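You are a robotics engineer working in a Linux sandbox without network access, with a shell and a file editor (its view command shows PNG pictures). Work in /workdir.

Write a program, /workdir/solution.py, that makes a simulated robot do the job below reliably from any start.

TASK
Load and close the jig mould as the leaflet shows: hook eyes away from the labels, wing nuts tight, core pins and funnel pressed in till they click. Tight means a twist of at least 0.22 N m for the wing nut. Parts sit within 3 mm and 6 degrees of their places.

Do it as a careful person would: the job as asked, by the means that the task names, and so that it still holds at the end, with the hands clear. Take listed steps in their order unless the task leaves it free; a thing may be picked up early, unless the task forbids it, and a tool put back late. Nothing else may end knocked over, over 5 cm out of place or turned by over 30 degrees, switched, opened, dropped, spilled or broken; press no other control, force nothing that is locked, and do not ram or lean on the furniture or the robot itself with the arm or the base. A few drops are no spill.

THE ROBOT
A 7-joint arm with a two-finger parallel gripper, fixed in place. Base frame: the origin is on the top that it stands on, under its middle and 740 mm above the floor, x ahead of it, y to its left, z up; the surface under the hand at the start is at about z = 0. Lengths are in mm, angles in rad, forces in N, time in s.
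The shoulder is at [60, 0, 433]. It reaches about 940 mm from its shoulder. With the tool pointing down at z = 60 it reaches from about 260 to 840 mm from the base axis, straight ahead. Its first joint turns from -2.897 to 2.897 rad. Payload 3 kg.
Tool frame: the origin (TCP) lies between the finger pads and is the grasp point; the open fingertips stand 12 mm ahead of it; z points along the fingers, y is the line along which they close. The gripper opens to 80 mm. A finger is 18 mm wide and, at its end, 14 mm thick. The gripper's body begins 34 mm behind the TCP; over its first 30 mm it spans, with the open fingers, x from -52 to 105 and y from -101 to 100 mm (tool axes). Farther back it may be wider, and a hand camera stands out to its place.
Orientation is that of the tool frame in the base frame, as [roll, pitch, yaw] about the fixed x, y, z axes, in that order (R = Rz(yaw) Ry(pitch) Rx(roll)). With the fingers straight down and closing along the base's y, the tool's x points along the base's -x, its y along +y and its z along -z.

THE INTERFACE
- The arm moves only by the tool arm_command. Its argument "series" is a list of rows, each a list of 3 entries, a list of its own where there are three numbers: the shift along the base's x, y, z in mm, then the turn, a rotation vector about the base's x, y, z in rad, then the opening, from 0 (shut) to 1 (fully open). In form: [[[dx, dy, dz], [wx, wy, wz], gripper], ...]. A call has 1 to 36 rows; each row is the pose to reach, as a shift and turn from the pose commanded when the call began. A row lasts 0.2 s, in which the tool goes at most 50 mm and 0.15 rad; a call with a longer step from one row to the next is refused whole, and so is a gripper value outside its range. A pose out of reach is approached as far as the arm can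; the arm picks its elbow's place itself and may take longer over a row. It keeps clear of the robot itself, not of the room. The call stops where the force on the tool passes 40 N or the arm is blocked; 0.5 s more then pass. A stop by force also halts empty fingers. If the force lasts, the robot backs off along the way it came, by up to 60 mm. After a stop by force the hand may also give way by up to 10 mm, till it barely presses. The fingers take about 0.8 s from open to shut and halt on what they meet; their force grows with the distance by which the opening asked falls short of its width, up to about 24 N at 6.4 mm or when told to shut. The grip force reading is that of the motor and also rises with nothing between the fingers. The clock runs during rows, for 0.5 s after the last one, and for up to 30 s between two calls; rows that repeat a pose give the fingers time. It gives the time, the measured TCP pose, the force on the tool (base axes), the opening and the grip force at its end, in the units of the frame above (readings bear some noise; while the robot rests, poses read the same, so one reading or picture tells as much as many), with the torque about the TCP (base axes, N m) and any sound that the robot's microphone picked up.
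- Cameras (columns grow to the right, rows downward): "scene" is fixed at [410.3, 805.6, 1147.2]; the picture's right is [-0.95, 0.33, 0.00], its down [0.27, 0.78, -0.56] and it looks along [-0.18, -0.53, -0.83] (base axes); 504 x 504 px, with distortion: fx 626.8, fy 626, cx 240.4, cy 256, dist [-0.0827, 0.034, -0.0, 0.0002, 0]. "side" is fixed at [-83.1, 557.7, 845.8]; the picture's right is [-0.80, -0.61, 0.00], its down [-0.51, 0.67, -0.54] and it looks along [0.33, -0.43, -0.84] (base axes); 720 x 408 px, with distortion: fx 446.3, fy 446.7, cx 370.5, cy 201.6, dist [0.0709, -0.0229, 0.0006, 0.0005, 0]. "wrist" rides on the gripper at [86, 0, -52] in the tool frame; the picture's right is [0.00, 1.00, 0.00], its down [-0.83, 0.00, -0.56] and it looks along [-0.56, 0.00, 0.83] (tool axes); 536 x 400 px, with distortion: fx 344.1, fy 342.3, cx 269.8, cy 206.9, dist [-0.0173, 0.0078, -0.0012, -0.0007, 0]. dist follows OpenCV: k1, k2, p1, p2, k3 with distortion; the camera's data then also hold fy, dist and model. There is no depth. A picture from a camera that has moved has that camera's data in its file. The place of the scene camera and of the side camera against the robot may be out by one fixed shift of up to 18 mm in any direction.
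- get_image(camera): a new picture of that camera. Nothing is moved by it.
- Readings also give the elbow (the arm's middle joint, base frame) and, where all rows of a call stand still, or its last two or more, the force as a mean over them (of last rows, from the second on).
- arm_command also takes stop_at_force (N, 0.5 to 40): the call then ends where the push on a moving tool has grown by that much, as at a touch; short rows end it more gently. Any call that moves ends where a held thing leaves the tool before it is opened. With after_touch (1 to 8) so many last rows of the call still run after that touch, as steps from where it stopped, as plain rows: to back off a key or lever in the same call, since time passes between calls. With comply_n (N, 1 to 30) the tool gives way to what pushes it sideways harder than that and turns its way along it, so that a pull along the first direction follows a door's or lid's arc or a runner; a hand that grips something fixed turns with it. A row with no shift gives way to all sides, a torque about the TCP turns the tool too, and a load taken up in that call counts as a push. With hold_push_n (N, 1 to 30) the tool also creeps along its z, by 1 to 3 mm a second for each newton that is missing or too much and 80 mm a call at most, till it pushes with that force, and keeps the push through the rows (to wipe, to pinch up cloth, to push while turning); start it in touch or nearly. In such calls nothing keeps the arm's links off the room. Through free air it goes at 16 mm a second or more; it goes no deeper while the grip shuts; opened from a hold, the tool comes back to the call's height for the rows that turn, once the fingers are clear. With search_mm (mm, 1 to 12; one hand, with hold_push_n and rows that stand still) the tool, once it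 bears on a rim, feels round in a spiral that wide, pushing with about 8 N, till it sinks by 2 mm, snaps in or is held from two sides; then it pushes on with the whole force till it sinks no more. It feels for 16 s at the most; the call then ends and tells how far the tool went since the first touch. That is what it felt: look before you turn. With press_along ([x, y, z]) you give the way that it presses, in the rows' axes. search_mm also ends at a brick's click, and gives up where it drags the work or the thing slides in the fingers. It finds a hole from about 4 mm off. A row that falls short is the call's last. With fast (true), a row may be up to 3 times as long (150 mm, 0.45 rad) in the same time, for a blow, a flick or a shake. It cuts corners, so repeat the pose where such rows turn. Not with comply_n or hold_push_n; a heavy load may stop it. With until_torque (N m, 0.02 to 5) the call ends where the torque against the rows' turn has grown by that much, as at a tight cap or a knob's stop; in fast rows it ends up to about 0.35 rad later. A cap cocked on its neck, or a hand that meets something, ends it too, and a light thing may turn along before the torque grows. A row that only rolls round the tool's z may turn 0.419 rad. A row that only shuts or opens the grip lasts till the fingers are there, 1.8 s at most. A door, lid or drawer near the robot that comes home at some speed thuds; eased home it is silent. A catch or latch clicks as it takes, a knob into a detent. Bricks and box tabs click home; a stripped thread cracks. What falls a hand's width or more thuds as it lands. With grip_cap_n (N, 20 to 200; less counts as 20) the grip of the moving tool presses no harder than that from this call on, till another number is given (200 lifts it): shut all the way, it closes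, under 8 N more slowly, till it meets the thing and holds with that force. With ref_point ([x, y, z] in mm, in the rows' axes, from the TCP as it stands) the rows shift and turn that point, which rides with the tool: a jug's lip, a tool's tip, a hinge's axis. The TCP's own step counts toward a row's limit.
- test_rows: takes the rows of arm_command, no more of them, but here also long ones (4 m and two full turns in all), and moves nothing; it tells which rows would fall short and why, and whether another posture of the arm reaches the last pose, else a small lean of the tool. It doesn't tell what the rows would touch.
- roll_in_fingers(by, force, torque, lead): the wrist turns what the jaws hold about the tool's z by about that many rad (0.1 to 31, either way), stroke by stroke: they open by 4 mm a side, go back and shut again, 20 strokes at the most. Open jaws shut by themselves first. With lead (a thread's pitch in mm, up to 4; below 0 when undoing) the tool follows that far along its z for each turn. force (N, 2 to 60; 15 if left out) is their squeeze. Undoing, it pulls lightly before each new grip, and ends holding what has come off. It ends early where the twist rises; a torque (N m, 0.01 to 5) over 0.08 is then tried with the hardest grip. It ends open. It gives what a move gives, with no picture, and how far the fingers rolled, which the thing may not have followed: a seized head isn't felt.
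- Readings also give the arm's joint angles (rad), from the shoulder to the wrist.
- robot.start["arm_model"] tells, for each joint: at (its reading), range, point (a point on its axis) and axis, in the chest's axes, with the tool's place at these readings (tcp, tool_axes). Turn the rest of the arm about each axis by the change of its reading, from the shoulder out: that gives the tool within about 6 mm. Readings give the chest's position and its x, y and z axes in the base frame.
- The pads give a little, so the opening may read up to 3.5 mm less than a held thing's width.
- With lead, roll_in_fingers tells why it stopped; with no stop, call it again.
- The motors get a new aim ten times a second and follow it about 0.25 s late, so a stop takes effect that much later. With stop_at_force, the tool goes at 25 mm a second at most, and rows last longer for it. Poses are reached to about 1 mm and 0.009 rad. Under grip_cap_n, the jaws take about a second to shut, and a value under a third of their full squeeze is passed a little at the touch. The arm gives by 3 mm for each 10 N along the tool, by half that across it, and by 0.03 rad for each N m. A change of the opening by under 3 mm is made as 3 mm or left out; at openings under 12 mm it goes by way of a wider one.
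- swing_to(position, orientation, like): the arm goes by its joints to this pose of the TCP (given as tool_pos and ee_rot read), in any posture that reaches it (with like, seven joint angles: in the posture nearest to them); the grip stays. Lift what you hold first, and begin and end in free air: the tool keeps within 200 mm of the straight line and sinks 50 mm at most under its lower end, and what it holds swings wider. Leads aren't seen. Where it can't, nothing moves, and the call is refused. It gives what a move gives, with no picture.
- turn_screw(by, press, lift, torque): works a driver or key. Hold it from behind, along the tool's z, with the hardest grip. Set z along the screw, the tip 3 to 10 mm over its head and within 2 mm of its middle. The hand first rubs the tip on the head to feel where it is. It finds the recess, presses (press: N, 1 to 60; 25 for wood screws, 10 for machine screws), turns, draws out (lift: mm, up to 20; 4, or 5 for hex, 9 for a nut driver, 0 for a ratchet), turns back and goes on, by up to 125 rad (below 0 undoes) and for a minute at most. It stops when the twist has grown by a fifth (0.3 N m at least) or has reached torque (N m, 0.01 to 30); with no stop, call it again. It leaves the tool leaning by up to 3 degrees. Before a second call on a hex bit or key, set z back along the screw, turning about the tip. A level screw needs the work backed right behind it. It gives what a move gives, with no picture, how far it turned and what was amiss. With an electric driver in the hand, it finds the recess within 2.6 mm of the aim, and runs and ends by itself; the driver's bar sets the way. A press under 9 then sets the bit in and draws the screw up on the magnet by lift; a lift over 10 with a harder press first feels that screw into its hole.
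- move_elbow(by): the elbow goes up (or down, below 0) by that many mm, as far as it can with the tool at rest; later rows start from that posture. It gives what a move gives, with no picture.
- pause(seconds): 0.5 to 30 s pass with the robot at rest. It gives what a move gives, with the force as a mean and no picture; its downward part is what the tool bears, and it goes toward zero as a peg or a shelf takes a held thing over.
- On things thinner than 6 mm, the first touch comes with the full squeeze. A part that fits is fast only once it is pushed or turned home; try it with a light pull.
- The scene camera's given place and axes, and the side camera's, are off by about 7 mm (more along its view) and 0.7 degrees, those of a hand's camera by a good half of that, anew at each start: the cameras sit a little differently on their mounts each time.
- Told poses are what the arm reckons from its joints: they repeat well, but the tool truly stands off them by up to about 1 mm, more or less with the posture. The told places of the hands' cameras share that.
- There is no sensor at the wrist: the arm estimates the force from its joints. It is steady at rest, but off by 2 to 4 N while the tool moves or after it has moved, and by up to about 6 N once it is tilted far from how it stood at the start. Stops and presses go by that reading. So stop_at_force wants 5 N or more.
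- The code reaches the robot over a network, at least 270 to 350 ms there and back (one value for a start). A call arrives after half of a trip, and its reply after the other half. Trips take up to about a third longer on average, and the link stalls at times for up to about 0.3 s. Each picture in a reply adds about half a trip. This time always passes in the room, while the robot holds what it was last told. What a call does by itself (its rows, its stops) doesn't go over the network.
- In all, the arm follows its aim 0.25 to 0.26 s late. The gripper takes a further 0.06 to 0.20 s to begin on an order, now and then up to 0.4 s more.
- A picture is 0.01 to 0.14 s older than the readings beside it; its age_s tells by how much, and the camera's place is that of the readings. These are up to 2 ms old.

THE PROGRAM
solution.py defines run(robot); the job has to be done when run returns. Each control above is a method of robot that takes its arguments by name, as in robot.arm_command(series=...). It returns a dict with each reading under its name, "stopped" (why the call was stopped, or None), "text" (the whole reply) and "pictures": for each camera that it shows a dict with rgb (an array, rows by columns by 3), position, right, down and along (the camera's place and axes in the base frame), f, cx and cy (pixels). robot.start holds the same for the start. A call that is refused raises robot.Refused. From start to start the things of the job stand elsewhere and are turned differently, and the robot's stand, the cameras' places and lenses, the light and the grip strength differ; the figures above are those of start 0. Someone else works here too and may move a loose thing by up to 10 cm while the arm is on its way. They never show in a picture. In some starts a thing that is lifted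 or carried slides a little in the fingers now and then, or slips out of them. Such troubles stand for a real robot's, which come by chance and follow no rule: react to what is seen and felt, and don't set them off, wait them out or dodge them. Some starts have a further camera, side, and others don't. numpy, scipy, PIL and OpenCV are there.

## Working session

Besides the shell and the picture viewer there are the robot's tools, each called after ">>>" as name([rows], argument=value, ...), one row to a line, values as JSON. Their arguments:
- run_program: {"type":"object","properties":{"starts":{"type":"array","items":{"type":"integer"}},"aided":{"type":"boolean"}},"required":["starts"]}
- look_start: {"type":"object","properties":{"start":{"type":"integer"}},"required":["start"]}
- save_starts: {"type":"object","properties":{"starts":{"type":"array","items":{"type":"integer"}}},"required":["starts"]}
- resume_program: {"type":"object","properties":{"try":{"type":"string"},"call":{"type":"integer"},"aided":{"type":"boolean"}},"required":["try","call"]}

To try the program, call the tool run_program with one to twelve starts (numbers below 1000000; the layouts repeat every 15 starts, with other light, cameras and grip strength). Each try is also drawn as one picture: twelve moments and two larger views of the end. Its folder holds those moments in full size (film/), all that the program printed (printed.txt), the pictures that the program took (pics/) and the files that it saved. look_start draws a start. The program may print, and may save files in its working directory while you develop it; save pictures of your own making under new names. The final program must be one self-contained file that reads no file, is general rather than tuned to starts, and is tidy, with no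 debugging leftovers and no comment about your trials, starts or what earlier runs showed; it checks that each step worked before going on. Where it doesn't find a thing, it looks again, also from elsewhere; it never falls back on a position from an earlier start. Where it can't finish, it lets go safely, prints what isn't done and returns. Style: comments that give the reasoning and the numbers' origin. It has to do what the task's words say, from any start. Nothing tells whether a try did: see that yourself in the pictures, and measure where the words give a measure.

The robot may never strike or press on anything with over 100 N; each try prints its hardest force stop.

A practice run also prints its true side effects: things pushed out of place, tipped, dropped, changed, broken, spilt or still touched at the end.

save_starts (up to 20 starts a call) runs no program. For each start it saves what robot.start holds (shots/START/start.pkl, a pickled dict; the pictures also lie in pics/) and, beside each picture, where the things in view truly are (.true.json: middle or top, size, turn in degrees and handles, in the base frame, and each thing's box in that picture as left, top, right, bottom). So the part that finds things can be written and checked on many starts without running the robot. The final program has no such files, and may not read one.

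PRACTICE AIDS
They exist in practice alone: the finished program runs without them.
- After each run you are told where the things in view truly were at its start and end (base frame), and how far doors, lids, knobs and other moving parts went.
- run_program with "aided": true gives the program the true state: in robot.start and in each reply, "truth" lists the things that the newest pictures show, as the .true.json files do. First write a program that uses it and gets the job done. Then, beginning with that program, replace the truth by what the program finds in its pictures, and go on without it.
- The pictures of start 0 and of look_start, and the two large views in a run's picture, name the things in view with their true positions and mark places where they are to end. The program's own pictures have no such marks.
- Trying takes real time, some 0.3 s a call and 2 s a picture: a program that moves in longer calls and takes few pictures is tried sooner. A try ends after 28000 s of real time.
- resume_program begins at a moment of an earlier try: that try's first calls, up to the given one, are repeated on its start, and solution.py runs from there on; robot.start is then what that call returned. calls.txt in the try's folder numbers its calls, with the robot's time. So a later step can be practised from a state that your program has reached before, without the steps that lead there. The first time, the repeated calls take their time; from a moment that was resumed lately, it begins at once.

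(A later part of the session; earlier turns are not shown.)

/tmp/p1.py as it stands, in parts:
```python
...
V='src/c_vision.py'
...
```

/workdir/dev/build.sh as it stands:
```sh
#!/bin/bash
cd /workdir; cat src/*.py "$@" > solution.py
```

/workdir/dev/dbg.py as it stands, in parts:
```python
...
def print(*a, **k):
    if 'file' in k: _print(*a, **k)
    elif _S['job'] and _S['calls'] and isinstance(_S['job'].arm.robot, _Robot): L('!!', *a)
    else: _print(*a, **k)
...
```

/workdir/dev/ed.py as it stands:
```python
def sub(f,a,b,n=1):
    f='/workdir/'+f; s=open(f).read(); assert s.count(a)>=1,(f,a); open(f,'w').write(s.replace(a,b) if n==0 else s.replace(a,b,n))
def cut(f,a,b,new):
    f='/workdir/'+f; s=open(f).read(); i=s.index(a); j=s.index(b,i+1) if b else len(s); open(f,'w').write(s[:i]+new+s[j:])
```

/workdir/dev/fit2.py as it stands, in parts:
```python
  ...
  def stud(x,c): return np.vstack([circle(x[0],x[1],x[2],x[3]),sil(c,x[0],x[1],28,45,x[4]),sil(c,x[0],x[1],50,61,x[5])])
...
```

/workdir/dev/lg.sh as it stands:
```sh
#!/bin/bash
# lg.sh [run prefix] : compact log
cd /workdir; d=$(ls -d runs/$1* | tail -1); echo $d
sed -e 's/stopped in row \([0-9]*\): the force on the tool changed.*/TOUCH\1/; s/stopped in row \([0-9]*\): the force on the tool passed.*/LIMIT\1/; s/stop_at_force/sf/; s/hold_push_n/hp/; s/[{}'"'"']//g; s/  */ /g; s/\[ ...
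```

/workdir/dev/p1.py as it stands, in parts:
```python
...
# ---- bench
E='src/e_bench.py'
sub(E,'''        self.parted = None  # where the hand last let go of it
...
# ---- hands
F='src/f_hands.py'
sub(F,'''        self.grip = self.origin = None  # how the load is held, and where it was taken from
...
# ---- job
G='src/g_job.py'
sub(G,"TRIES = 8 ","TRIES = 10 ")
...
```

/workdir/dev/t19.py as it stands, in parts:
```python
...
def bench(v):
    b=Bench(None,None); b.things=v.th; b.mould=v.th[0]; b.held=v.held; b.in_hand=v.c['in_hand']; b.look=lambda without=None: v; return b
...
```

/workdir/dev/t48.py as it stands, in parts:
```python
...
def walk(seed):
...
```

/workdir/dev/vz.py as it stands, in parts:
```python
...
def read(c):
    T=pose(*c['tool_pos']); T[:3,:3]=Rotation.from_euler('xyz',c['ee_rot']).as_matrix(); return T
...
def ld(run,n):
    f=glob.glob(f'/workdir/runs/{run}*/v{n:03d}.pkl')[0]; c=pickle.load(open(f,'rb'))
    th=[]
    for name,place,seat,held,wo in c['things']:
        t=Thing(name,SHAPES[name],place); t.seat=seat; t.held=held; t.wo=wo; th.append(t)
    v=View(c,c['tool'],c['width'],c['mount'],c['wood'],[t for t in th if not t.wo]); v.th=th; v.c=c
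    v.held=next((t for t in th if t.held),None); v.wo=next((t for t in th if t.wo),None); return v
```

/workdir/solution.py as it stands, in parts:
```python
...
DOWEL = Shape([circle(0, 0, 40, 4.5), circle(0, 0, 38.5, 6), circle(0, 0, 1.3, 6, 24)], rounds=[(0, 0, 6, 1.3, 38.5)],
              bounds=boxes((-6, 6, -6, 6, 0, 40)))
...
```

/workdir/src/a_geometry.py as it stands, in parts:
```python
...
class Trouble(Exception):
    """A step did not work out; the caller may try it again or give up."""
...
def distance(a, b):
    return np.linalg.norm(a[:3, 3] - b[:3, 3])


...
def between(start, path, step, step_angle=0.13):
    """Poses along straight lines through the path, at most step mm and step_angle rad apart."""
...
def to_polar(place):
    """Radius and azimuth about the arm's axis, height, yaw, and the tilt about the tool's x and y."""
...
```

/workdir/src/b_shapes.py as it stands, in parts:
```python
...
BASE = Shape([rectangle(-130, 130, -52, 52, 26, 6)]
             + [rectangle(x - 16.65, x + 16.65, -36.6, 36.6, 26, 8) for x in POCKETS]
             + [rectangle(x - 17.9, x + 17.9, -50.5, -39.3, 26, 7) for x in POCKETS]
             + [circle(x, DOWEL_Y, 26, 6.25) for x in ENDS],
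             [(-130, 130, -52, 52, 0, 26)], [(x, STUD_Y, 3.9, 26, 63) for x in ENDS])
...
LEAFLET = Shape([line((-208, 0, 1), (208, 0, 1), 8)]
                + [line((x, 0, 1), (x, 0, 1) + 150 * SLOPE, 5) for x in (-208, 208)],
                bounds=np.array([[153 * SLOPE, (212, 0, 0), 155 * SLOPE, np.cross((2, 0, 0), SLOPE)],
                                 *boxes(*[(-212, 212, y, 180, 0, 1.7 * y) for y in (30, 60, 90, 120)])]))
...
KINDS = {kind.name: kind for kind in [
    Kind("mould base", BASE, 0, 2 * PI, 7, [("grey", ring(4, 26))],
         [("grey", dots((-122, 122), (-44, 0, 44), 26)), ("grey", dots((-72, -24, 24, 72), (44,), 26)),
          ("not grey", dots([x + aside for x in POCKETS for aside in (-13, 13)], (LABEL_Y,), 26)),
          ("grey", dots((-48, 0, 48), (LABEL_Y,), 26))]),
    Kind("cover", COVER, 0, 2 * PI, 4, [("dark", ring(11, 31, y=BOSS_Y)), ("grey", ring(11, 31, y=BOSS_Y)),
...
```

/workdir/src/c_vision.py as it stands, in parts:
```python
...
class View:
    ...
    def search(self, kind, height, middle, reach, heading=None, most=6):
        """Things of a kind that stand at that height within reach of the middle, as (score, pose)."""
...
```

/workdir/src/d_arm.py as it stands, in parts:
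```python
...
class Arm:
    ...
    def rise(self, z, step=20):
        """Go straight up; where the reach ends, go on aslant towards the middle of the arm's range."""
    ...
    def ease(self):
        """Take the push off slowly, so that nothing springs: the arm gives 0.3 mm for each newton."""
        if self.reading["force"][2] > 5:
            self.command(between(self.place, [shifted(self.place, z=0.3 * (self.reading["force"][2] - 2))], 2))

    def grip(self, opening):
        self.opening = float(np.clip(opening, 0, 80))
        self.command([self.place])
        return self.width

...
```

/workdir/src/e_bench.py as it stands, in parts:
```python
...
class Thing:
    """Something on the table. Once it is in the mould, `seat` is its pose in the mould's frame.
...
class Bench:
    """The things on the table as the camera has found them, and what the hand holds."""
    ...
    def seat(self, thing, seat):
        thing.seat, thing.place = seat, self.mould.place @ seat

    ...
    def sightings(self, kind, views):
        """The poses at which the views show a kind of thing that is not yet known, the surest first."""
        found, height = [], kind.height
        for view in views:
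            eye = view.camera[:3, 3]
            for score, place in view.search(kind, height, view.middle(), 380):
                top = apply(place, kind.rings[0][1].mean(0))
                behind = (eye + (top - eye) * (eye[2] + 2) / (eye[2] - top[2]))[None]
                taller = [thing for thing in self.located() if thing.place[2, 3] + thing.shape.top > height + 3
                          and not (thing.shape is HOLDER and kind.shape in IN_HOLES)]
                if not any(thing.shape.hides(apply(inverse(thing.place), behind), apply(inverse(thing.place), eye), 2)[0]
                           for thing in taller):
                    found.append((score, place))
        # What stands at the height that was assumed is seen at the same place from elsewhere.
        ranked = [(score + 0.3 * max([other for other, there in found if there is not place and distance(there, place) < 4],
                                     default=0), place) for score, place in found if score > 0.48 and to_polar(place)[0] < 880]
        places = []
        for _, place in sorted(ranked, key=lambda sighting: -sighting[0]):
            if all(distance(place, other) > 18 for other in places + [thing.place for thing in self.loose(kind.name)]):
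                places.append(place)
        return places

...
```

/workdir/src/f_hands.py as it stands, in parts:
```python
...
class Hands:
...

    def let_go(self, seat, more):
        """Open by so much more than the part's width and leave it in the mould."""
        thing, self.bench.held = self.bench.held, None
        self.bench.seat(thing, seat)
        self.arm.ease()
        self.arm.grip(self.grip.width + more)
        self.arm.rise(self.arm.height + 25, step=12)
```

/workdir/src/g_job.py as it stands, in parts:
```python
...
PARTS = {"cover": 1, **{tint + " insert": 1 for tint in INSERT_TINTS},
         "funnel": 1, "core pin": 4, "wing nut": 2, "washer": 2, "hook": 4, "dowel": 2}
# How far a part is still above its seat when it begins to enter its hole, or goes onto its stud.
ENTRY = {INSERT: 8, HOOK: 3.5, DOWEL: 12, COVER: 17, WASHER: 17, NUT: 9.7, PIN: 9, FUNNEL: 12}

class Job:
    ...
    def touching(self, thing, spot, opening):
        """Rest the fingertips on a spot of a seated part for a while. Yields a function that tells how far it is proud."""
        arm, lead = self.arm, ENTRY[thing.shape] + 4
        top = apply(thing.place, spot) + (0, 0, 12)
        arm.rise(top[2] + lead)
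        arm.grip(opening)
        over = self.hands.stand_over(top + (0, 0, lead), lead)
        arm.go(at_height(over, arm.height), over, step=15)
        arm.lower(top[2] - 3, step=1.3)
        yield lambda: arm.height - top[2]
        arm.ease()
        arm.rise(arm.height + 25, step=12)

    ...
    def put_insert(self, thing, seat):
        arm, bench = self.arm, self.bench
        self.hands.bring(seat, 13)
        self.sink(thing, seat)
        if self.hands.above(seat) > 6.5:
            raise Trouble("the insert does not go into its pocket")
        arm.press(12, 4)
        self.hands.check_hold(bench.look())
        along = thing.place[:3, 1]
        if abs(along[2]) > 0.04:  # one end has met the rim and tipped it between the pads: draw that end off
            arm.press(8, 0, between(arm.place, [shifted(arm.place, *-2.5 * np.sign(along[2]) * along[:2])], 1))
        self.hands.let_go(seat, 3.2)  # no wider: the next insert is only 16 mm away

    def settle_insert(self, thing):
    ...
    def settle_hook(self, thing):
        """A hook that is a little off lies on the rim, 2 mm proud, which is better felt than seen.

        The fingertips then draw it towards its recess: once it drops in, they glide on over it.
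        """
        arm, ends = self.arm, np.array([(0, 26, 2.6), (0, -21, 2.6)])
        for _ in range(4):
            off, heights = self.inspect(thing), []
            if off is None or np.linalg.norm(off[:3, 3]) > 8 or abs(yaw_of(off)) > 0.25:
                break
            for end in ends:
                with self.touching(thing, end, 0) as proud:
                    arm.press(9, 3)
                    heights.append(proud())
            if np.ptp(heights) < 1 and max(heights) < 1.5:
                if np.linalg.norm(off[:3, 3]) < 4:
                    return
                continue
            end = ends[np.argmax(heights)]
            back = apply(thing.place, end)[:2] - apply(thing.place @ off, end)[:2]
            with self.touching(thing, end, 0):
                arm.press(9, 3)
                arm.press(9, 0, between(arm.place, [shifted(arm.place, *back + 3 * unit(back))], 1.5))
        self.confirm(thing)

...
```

View /workdir/view/m1.png

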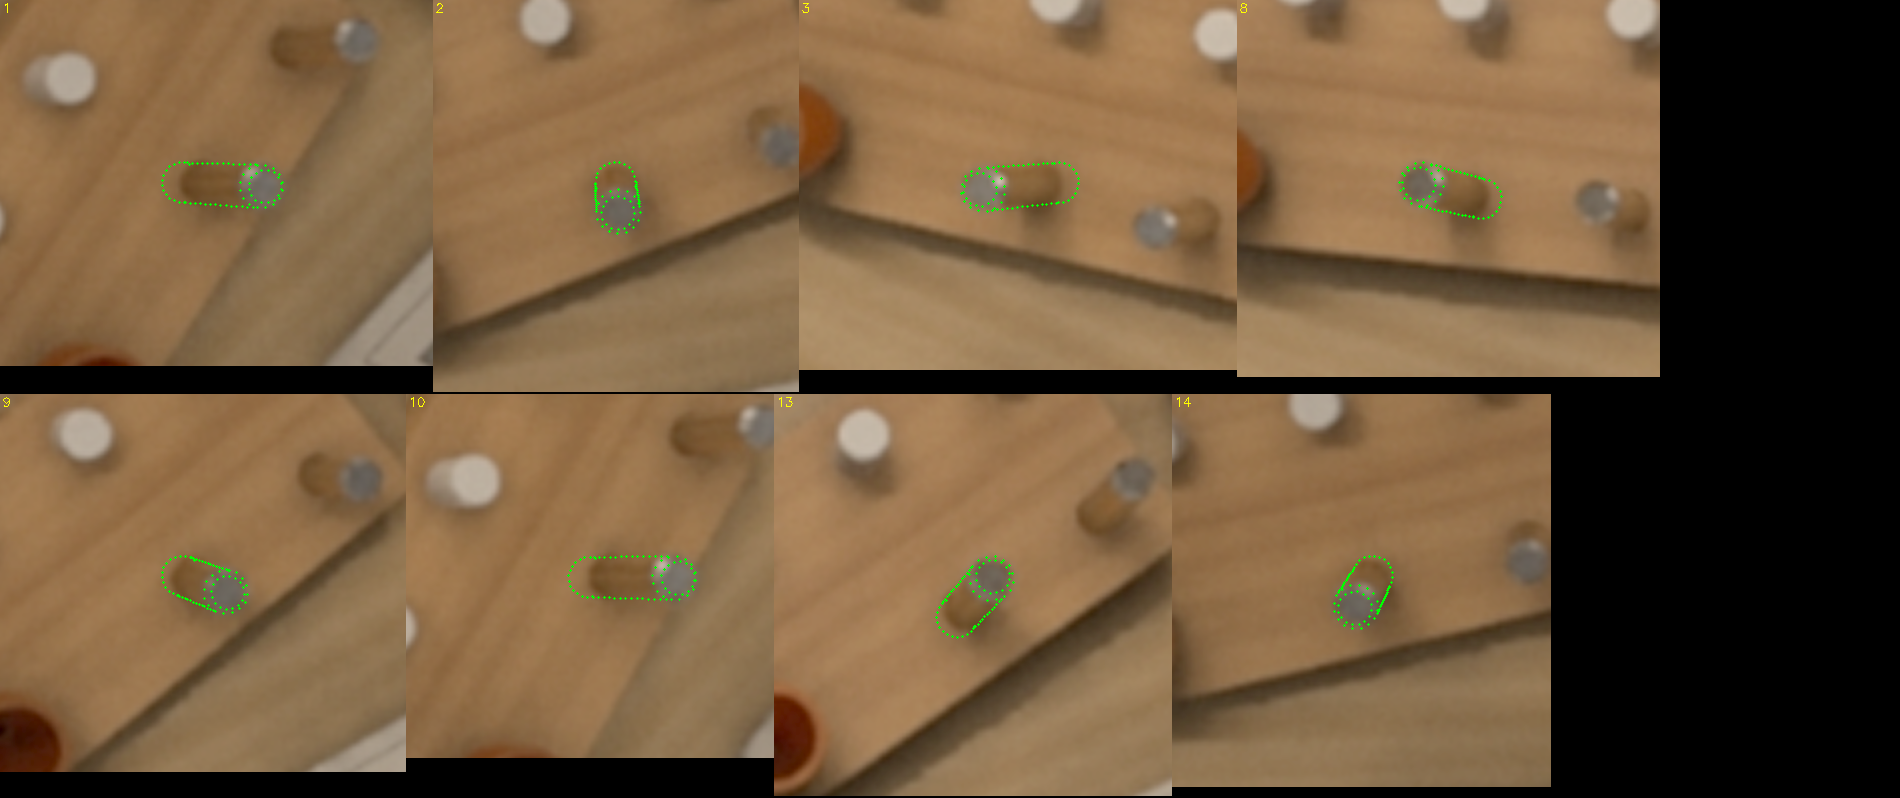

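```bash
cd /workdir && cat > dev/p2.py <<'EOF'
from ed import *
E,F,G='src/e_bench.py','src/f_hands.py','src/g_job.py'
cut(E,"        # What stands at the height that was assumed is seen","        places = []\n",'''        # What stands at the height that was assumed is seen at the same place from elsewhere.
        ranked = []
        for score, place in found:
            others = [other for other, there in found if there is not place and distance(there, place) < 4]
            if (score > 0.48 or score > 0.4 and sum(other > 0.35 for other in others) > 1) and to_polar(place)[0] < 880:
                ranked.append((score + 0.3 * max(others, default=0), place))
''')
cut(F,"    def let_go(self, seat, more):",None,'''    def let_go(self, seat, *margins):
        """Leave the load in the mould: open by each margin more than its width, and rise a little in between."""
        thing, self.bench.held = self.bench.held, None
        self.bench.seat(thing, seat)
        self.arm.ease()
        for margin in margins:
            self.arm.grip(self.grip.width + margin)
            self.arm.rise(self.arm.height + (25 if margin == margins[-1] else 9), step=12)


''')
sub(G,'''        self.hands.let_go(seat, 3.2)  # no wider: the next insert is only 16 mm away
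''','''        # The next insert is only 16 mm away, so the fingers open wide only above it; till then a pad may still rub.
        self.hands.let_go(seat, 3.2, 14)
''')
sub(G,'''        arm.grip(opening)
        over = self.hands.stand_over''','''        if arm.grip(opening) > opening + 5:
            raise Trouble(f"the {thing.name} has come up with the fingers")
        over = self.hands.stand_over''')
sub(G,"WASHER: 17,","WASHER: 12,")
sub(G,"# How far a part is still above its seat when it begins to enter its hole, or goes onto its stud.","# How far a part is still above its seat when it enters its hole; on a stud, when it is past the chamfers.")
sub(G,"max(heights) < 1.5:","max(heights) < 1.2:")
EOF
cd dev && python p2.py && cd .. && sed -i 's/lambda h, s, m: L(. let go/lambda h, s, *m: L('"'"' let go/' dev/dbg.py && grep -n "let go" dev/dbg.py && dev/res.sh 050_start152 5 "STOP = 9
_ph = Job.put_hook
_offs = [(0,4,0),(0,-4,0),(0,3,0.07),(2.5,-3,-0.05)]
def _put(j, thing, seat):
    x, y, a = _offs.pop(0) if _offs else (0, 0, 0)
    _ph(j, thing, seat @ pose(x, y, 0, a)); j.bench.seat(thing, seat)
Job.put_hook = _put" && cd dev && cat > t51.py <<'EOF'
from vz import *
from multiprocessing import Pool
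def one(run):
    log=open(f'/workdir/runs/{run}/log.txt').read(); import re
    n=int(re.search(r'survey (\d+) views',log)[1]); last=ld(run,n+1); V=[]
    for k in range(1,n+1):
        v=ld(run,k); v.wood=last.wood; v.camera=v.tool@last.c['mount']; v.things=[]; V.append(v)
    b=Bench(None,None); b.things=[t for t in last.th if t.shape in (BASE,LEAFLET)]; out=[]
    for name,count in PARTS.items():
        P=b.sightings(KINDS[name],V); T=[t for t in last.th if t.name==name]
        out.append((name,count,[round(min([distance(p,t.place) for t in T])) for p in P])) if len(P)!=count or len(T)!=count else None
        b.things+=[Thing(name,KINDS[name].shape,p) for p in P[:count]]
    return run,out
if __name__=='__main__':
    for r in sorted(glob.glob('/workdir/runs/050*')+glob.glob('/workdir/runs/049*'))[::-1]: print(one(os.path.basename(r)),flush=True)
EOF
(python t51.py > t51.out 2>&1 &)
```

```text
57:_wrap(Hands, 'let_go', None, lambda h, s, *m: L(' let go at', round(h.above(s), 1)))
runs/050_start152
[269] == 5 hook 1 t 442.0 cpu 71 wall 554 
```

>>> resume_program(try="050_start152", call=269, aided=true)

```text
start 152: the program ran to its end; ended at 860 s after 287 calls; force stops 1, the hardest at 40 N; side effects: none; picture: runs/051_start152/film.png
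truly, at the start (base frame, mm): mould base middle [290.0, -56.0, 32.0], turned -135.0 degrees; cavity insert middle [312.0, 174.0, 9.0], turned -152.0 degrees; heavy jig hook middle [205.0, -223.0, 19.0], turned -135.0 degrees; cavity insert middle [516.0, 19.0, 9.0], turned -152.0 degrees; heavy jig hook middle [171.0, -257.0, 19.0], turned -135.0 degrees; cavity insert middle [503.0, 131.0, 9.0], turned -144.0 degrees; heavy jig hook middle [137.0, -291.0, 19.0], turned -135.0 degrees; cavity insert middle [281.0, 100.0, 9.0], turned -157.0 degrees; heavy jig hook middle [103.0, -325.0, 19.0], turned -135.0 degrees; dowel pin middle [285.0, -345.0, 27.0], turned -122.0 degrees; dowel pin middle [259.0, -386.0, 27.0], turned -122.0 degrees; mould cover middle [399.0, -150.0, 16.0], turned -127.0 degrees; thick washer middle [391.0, 232.0, 4.0], turned -106.0 degrees; thick washer middle [550.0, 234.0, 4.0], turned -167.0 degrees; wing nut middle [593.0, 106.0, 11.0], turned -77.0 degrees; wing nut middle [609.0, 221.0, 11.0], turned -131.0 degrees
truly, at the end (base frame, mm): mould base middle [291.0, -56.0, 32.0], turned -135.0 degrees; cavity insert middle [342.0, -4.0, 27.0], turned -135.0 degrees; heavy jig hook middle [341.0, -2.0, 35.0], turned -134.0 degrees; cavity insert middle [308.0, -38.0, 27.0], turned -135.0 degrees; heavy jig hook middle [305.0, -35.0, 35.0], turned -134.0 degrees; cavity insert middle [274.0, -72.0, 27.0], turned -134.0 degrees; heavy jig hook middle [236.0, -105.0, 35.0], turned -136.0 degrees; cavity insert middle [240.0, -107.0, 27.0], turned -134.0 degrees; heavy jig hook middle [272.0, -71.0, 35.0], turned -133.0 degrees; dowel pin middle [285.0, -345.0, 27.0], turned -122.0 degrees; dowel pin middle [259.0, -386.0, 27.0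], turned -122.0 degrees; mould cover middle [399.0, -150.0, 16.0], turned -127.0 degrees; thick washer middle [391.0, 232.0, 4.0], turned -106.0 degrees; thick washer middle [550.0, 234.0, 4.0], turned -167.0 degrees; wing nut middle [593.0, 106.0, 11.0], turned -77.0 degrees; wing nut middle [609.0, 221.0, 11.0], turned -131.0 degrees
```

```bash
cd /workdir; cat dev/t51.out; W=130 dev/lg.sh 051 | grep "==\|!!\|inspect\|touched\|let go"
```

```text
('050_start164', [('dowel', 2, [1, 48])])
('050_start162', [('hook', 4, [0, 0, 0, 0, 24, 18])])
('050_start161', [])
('050_start155', [('hook', 4, [0, 0, 0, 0, 24])])
('050_start154', [('hook', 4, [0, 0, 0, 0, 27])])
('050_start152', [('core pin', 4, [0, 0, 0, 0, 445]), ('wing nut', 2, [0, 0, 149])])
('050_start150', [])
('049_start145', [])
('049_start143', [])
('049_start142', [('hook', 4, [0, 0, 0, 0, 26, 32, 33, 826]), ('dowel', 2, [0, 0, 765])])
('049_start141', [('hook', 4, [0, 0, 0, 0, 32])])
('049_start140', [])
('049_start139', [])
('049_start137', [])
('049_start135', [])
[269] == 5 hook 1 t 442.3 cpu 0 wall 340 
[295] let go at 4.2
[300] v39 inspect [-0.1 1.4 0. -0.1 0.1 1.] err [-2.8 3.7 -1.4] -0.8
[305] touched [0. 26. 2.6] 0.1 -0.1 [-2.0, -0.7, 11.2]
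[312] touched [0. -21. 2.6] 2.3 2.0 [-1.8, -1.4, 10.1]
[320] touched [0. -21. 2.6] 2.4 0.1 [0.3, -0.7, 1.3]
[324] v40 inspect [-0.5 0.6 -0.1 0.1 -0. 1.6] err [-0.4 0.2 -0.1] -0.9
[329] touched [0. 26. 2.6] -0.0 -0.1 [-2.7, 0.0, 9.5]
[336] touched [0. -21. 2.6] -0.0 -0.1 [-0.6, -1.9, 10.0]
[338] == 6 hook 2 t 540.6 cpu 3 wall 444 
[361] let go at 4.1
[366] v45 inspect [0.8 -4.6 -0.1 -0.1 0. 0.9] err [4.7 -2.7 -0.8] 0.2
[371] touched [0. 26. 2.6] 0.2 0.1 [-2.1, -1.2, 10.0]
[378] touched [0. -21. 2.6] 2.3 2.1 [-0.9, -1.8, 9.5]
[386] touched [0. -21. 2.6] 2.2 -0.1 [-7.6, 0.8, 7.8]
[391] v46 inspect [0.2 -1.7 -0.1 -0.1 0.1 1.] err [1.8 -1. 0.1] -0.8
[396] touched [0. 26. 2.6] -0.3 -0.4 [-1.7, -0.2, 10.3]
[403] touched [0. -21. 2.6] -0.2 -0.3 [-1.3, -1.8, 10.6]
[405] == 7 hook 3 t 639.6 cpu 7 wall 557 
[428] let go at 4.0
[433] v51 inspect [1. 3.5 0.1 -0.1 -0.1 3.8] err [-0.9 2.9 -0.9] -2.9
[438] touched [0. 26. 2.6] -0.3 -0.4 [-1.0, -0.6, 10.8]
[445] touched [0. -21. 2.6] 1.6 1.4 [-0.9, -0.9, 7.7]
[453] touched [0. -21. 2.6] 1.5 -0.4 [0.6, -0.2, 2.7]
[457] v52 inspect [-0.4 1. 0.1 -0.3 0. 2.3] err [-0. 0.9 0.2] -1.8
[462] touched [0. 26. 2.6] -0.3 -0.4 [-1.4, -0.5, 8.2]
[469] touched [0. -21. 2.6] -0.6 -0.7 [-0.9, -0.7, 7.3]
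[471] == 8 hook 4 t 737.5 cpu 10 wall 672 
[495] let go at 5.1
[500] v57 inspect [2.4 -3.3 -0.2 0. 0. -3.7] err [4.1 0.9 -0.9] 3.1
[505] touched [0. 26. 2.6] 1.1 0.3 [-1.5, -0.8, 6.9]
[512] touched [0. -21. 2.6] -0.1 -0.4 [-0.2, -1.2, 7.6]
[517] v58 inspect [2.2 -2.8 -0. -0.3 0. -3.2] err [3.8 0.5 -0.7] 3.0
[522] touched [0. 26. 2.6] 1.2 0.5 [0.1, -0.3, 7.3]
[529] touched [0. -21. 2.6] -0.6 -0.6 [-0.5, -1.0, 7.8]
[537] touched [0. 26. 2.6] -0.5 -0.5 [-7.9, -2.4, 8.2]
[542] v59 inspect [1.4 -1.2 -0.1 0.5 0.2 -2.1] err [3.1 0.5 0.3] 1.1
[547] touched [0. 26. 2.6] -0.3 -0.4 [-1.1, -0.8, 7.7]
[554] touched [0. -21. 2.6] -0.2 -0.4 [-1.2, -1.2, 8.2]
[556] !! The mould is loaded and closed.
[556] == end t 859.8 cpu 14 wall 832
```

```bash
cd /workdir && for d in runs/050*; do awk '/==/{s=$3} s>=5&&s<=15&&/inspect/{print}' $d/log.txt; done | sed 's/.*inspect \[//; s/\].*//' | awk '{printf "%.1f/%.0f ", sqrt($1*$1+$2*$2+$3*$3), $6}'; echo; cat > dev/p3.py <<'EOF'
from ed import *
E,F,G='src/e_bench.py','src/f_hands.py','src/g_job.py'
sub(E,'''            if (score > 0.48 or score > 0.4 and sum(other > 0.35 for other in others) > 1) and to_polar(place)[0] < 880:
''','''            # A dowel's shank mirrors the wood round it, so three faint sightings of one count as well.
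            faint = kind.shape is DOWEL and sum(other > 0.35 for other in others) > 1
            if score > (0.38 if faint else 0.48) and to_polar(place)[0] < 880:
''')
sub(G,'''            if np.ptp(heights) < 1 and max(heights) < 1.2:
                if np.linalg.norm(off[:3, 3]) < 4:
                    return
                continue
''','''            if np.ptp(heights) < 0.8 and max(heights) < 1.2 and np.linalg.norm(off[:3, 3]) < 2.8:
                return
''')
EOF
cd dev && python p3.py; cd ..; dev/build.sh; awk 'length>120{c++} END{print c, NR}' solution.py; for f in src/*.py; do awk -v f=$f 'length>120{print f":"NR": "$0}' $f; done; python - <<'EOF'
import ast,re,collections
s=open('/workdir/solution.py').read(); t=ast.parse(s)
names=collections.Counter(re.findall(r'[A-Za-z_]\w*',s))
for n in ast.walk(t):
    if isinstance(n,(ast.FunctionDef,ast.ClassDef)) and names[n.name]<2: print('unused def',n.name)
    if isinstance(n,ast.FunctionDef):
        st={x.id for x in ast.walk(n) if isinstance(x,ast.Name) and isinstance(x.ctx,ast.Store)}|{a.arg for a in n.args.args}
        ld={x.id for x in ast.walk(n) if isinstance(x,ast.Name) and isinstance(x.ctx,ast.Load)}
        if st-ld-{'_','self'}: print('unused in',n.name,st-ld-{'_','self'})
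for n in t.body:
    if isinstance(n,ast.Assign):
        for x in ast.walk(n):
            if isinstance(x,ast.Name) and isinstance(x.ctx,ast.Store) and names[x.id]<2: print('unused',x.id)
at=collections.Counter(x.attr for x in ast.walk(t) if isinstance(x,ast.Attribute) and isinstance(x.ctx,ast.Load))
print({x.attr for x in ast.walk(t) if isinstance(x,ast.Attribute) and isinstance(x.ctx,ast.Store) and not at[x.attr]})
EOF
```

```text
0.5/1 0.6/1 0.2/1 1.1/0 0.6/0 1.0/1 0.5/1 0.6/0 0.3/1 0.6/1 0.7/0 0.5/1 1.0/-1 1.2/1 0.8/-0 1.0/1 1.2/1 0.7/-0 0.2/-1 0.8/1 0.5/-1 1.1/-0 0.4/0 0.1/0 1.1/1 0.6/1 0.4/0 0.6/1 
60 2579
src/b_shapes.py:113: WASHER = Shape([circle(0, 0, 8, 10.35, 28), circle(0, 0, 8, 5.3, 20), circle(0, 0, 0.5, 11, 28)], rounds=[(0, 0, 11, 0, 7.5)])
src/b_shapes.py:129: HOLDER = Shape(blocks=[(-94, 94, -50, 50, 0, 15)])  # a little less than the block that the pins, dowels and funnel wait in
src/b_shapes.py:177:           ("thin", dots((-9,), (-14, -10, 4, 14, 22, 25), 1.1)), ("not thin", dots((-13.5, -4.5), (-15, 5, 14, 22), 1.1))]),
src/b_shapes.py:182:     Kind("core pin", PIN, 18, 0, 1.5, [("grey", ring(4.5, 15)), ("white", ring(4.5, 15)), ("wood", ring(19, 10, count=12))]),
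src/b_shapes.py:196:     **{tint + " insert": (tint, [UPRIGHT, (ON_HEAD, PI), *[(rest, 2 * PI) for rest in (ON_SIDE, ON_SIDE.T, ON_END, ON_END.T)]])
src/c_vision.py:186:         inner, near, far = (shape.hides(2 * points - eye, eye, margin) for margin in (-0.5, 0.7, max(4, shape.size / 6)))
src/c_vision.py:190:         """For poses near the given one: how well a part's edges and tint suit the picture, at up to `count` points each."""
src/c_vision.py:192:         edges, inner, outer = (part[::len(part) // count + 1] for part in (self.own_edges(shape, place), *self.silhouette(shape, place)))
src/c_vision.py:202:             scores[some] = self.agreement(edges, places[some], blur, True) + 0.5 * (scores[some] - share(outer, places[some]))
src/c_vision.py:212:         likely = self.likeness((FALLEN[name][0], apply(rest, shape.middle) + ring(min(6, shape.size), 0)), np.c_[spots, spots[:, 2]])
src/c_vision.py:231:         places = np.array([pose(x, y) @ turned for turned in (spun(place, yaw) for yaw in yaws) for x in steps for y in steps])
src/c_vision.py:236:         scores -= 0.002 * np.linalg.norm((places - place)[:, :2, 3], axis=1)  # where the edges leave it open, it has stayed
src/c_vision.py:249:                 cv2.line(known, *(tuple(np.int32(pixel + way * along + 0.5)) for way in (-1, 1)), (x * x - y * y, 2 * x * y), 5)
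src/c_vision.py:291:         change, support = fit_edges([(self, shape, lambda change: nudged(place, change), but)], doubt, (4, 2.5, 1.5, 1.5))
src/c_vision.py:391:         points = np.array([(8.75, y, z, 1) for y in ys for z in zs]) @ (view.camera @ inverse(mounts)).transpose(0, 2, 1)
src/c_vision.py:397:         mount = mounts[np.argmax(sum(darkness(view, mounts, [8.4], (-3, 1, 5)) - darkness(view, mounts, [10.4], (-3, 1, 5))
src/c_vision.py:404:         sights += [(view, shape, lambda c, v=view, k=6 + 3 * k, p=place: seen(v, c[:6]) @ p @ pose(c[k], c[k + 1], 0, c[k + 2]),
src/c_vision.py:406:     change, support = fit_edges(sights, [3, 3, 3, 0.005, 0.005, 0.005] + [3, 3, 0.01] * len(landmarks), (6, 4, 3, 2, 1.5, 1.5))
src/d_arm.py:38:                 joints = joints + (across @ np.linalg.solve(jacobian @ across + 1e-4 * np.eye(6), error[..., None]))[..., 0]
src/d_arm.py:210:             swings = [chain[:k + 1] for chain in self.chain.alternatives(self.joints, self.place) for k in range(len(chain))]
src/d_arm.py:258:         """Take a posture from which a route leads to the goal, here or on a spot near by. Tells whether there was one."""
src/d_arm.py:282:             route = next((route for route in routes if self.reaches(route[1] + ([] if route[2] else route[3] + list(then)))), None)
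src/e_bench.py:54:         camera[:3, :3] = Rotation.from_matrix(np.array([picture[axis] for axis in ("right", "down", "along")]).T).as_matrix()
src/e_bench.py:80:         solids = [HAND, finger_boxes(self.arm.width)] + ([moved(self.in_hand, self.held.shape.boxes)] if self.held else [])
src/e_bench.py:98:         """The roomiest spots that are in easy reach and so near the things' first places that the table is known there."""
src/e_bench.py:103:         rated = [(min(130, gap(boxes((x - 1, x + 1, y - 1, y + 1, 0, 20)), solids)) - 0.03 * distance(pose(x, y), self.arm.place), x, y)
src/e_bench.py:177:                 if not any(thing.shape.hides(apply(inverse(thing.place), behind), apply(inverse(thing.place), eye), 2)[0]
src/e_bench.py:199:                 self.things += [Thing(name, KINDS[name].shape, place) for place in self.sightings(KINDS[name], views)[:missing]]
src/e_bench.py:205:         for radius, degrees in ((320, (-90, -55, -20, 15, 50)), (580, range(-100, 61, 27)), (380, (-160, -125, 85, 120, 155))):
src/e_bench.py:253:         for thing in sorted(former, key=lambda old: -min([distance(old.place, new.place) for new in self.loose(old.name)], default=0)):
src/e_bench.py:263:         pins, funnels = ([thing.place[:2, 3] for thing in self.loose(name) if not thing.fallen] for name in ("core pin", "funnel"))
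src/e_bench.py:268:             self.things = [thing for thing in self.things if thing.shape is not HOLDER] + [Thing("holder", HOLDER, place)]
src/e_bench.py:321:         spots = [thing.middle, thing.parted, apply(thing.origin, thing.shape.middle), *(thing.parted + ring(135, 0, count=6))]
src/e_bench.py:349:         middle, bearers = apply(place, thing.shape.middle), np.vstack([self.obstacles(thing)[len(STAND):], self.strangers])
src/e_bench.py:382:         place, support = self.look(without=thing).locate(thing.shape, thing.place, reach, reach / 50, [2, 2, 0, 0, 0, 0.03])
src/e_bench.py:410:         members = [(self.mould, np.eye(4))] + [(thing, thing.seat) for thing in self.seated() if thing.shape in (COVER, INSERT)]
src/e_bench.py:420:         sights = [(view, thing.shape, lambda change, seat=seat: adjusted(start, change) @ seat, thing) for thing, seat in members]
src/f_hands.py:40:     + [Grip(hand(0, 0, 23.5, yaw, lean), 80, 71.5, 0.8 + 1.5 * abs(lean)) for yaw in (0, PI) for lean in (0, -0.2, -0.4)],
src/f_hands.py:46:     NUT: [Grip(hand(0, 0, 14.5, yaw + aside), 34, 15.2, abs(aside) / 2) for yaw in (0, PI) for aside in (0, -0.42, 0.42)]
src/f_hands.py:84:             lines = [unit(np.cross(place[:3, 2], (0, 0, 1)))] if tilt_of(place) > 0.3 else circle(0, 0, 0, 1, 8, 0, PI)[:, :3]
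src/f_hands.py:85:         grips += [Grip(inverse(place) @ tips_at(x, y, z, np.arctan2(-line[0], line[1]) + half, lean), opening, width, 0.2 + abs(lean))
src/f_hands.py:104:                 grips += [Grip(back @ frame @ tips_at(at, (low + high) / 2, height, 0, lean), min(80, high - low + 8), high - low,
src/f_hands.py:134:             (thing.place @ grip.place @ turn([0, last - first, 0]) @ inverse(grip.place))[2, 2] > thing.place[2, 2] + 0.4], last - first
src/f_hands.py:140:     for spot, yaw, lean, aside in itertools.product(spots, np.arange(0, 2 * PI, PI / 8), (0, -0.3, 0.3, -0.5, 0.6), (0, -47, 47)):
src/f_hands.py:217:                 if self.in_reach(thing.place @ grip.place) and any(there is None or self.in_reach(there) for _, _, there in options):
src/f_hands.py:251:         for (room, cost), reach, angle in itertools.product(((20, 0.2), (8, 0.5)), range(30, 151, 20), np.arange(0, 2 * PI, PI / 8)):
src/f_hands.py:253:             way = [moved(shifted(thing.place, *shift * share), thing.shape.boxes) for share in np.arange(0.125, 1.1, 0.125)]
src/f_hands.py:259:                             for _, grip in self.plans([part], seat, [grip for grip in GRIPS[part.shape] if grip.cost < cost]))
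src/f_hands.py:274:             return all(gap(moved(pose(*np.multiply(shift, share)), solids), others) > 2.5 for share in np.arange(0, 1.1, 0.125))
src/f_hands.py:277:         plan = self.come_over(((thing, touch) for touch in ways if free(touch) and self.crowding(thing, touch) < np.inf), shift)
src/f_hands.py:412:         """Set the load down on a free spot as it lay, but rolled by so much, and if possible so that `will_do` holds."""
src/f_hands.py:416:         height = tool[2, 3] - min(thing.shape.foot(tool @ bench.in_hand), lowest(tool, finger_boxes(0)), lowest(tool, HAND) - 7)
src/f_hands.py:422:         tools = [there for _, there in sorted(zip(rooms, tools), key=lambda way: awkwardness(way[1]) - 0.02 * min(way[0], 40))
src/g_job.py:37:                 colour = view.colour(apply(bench.mould.place, dots(x + np.arange(-15, 16, 3), LABEL_Y + np.array([-3.5, 3.5]), 26)))
src/g_job.py:133:         """Rest the fingertips on a spot of a seated part for a while. Yields a function that tells how far it is proud."""
src/g_job.py:161:         fits = [view.locate(thing.shape, thing.place, reach, twist, [2, 2, 0.5, 0.01, 0.01, twist / 4], thing) for reach in (1, 5)]
src/g_job.py:300:                     and arm.chain.follow(arm.joints, [spun(arm.place, (angle + 0.1 * way) * k / 4) for k in (1, 2, 3, 4)])[1][0] < 0.8:
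src/g_job.py:422:                 while arm.reading["torque"][2] - slack < 0.7 and (first_yaw - yaw_of(arm.place) + 0.3) % (2 * PI) < room + 0.25:
src/g_job.py:465:         """The hand can turn right round a stud only from about 230 mm off the arm's axis. The cover has left room behind."""
src/g_job.py:498:                 *[(f"core pin {k + 1}", install, "core pin", pose(x + PIN_X, PIN_Y, TOP_Z)) for k, x in enumerate(POCKETS)],
unused in bring {'arm'}
unused in put_hook {'thing'}
unused in put_cover {'thing'}
set()
```

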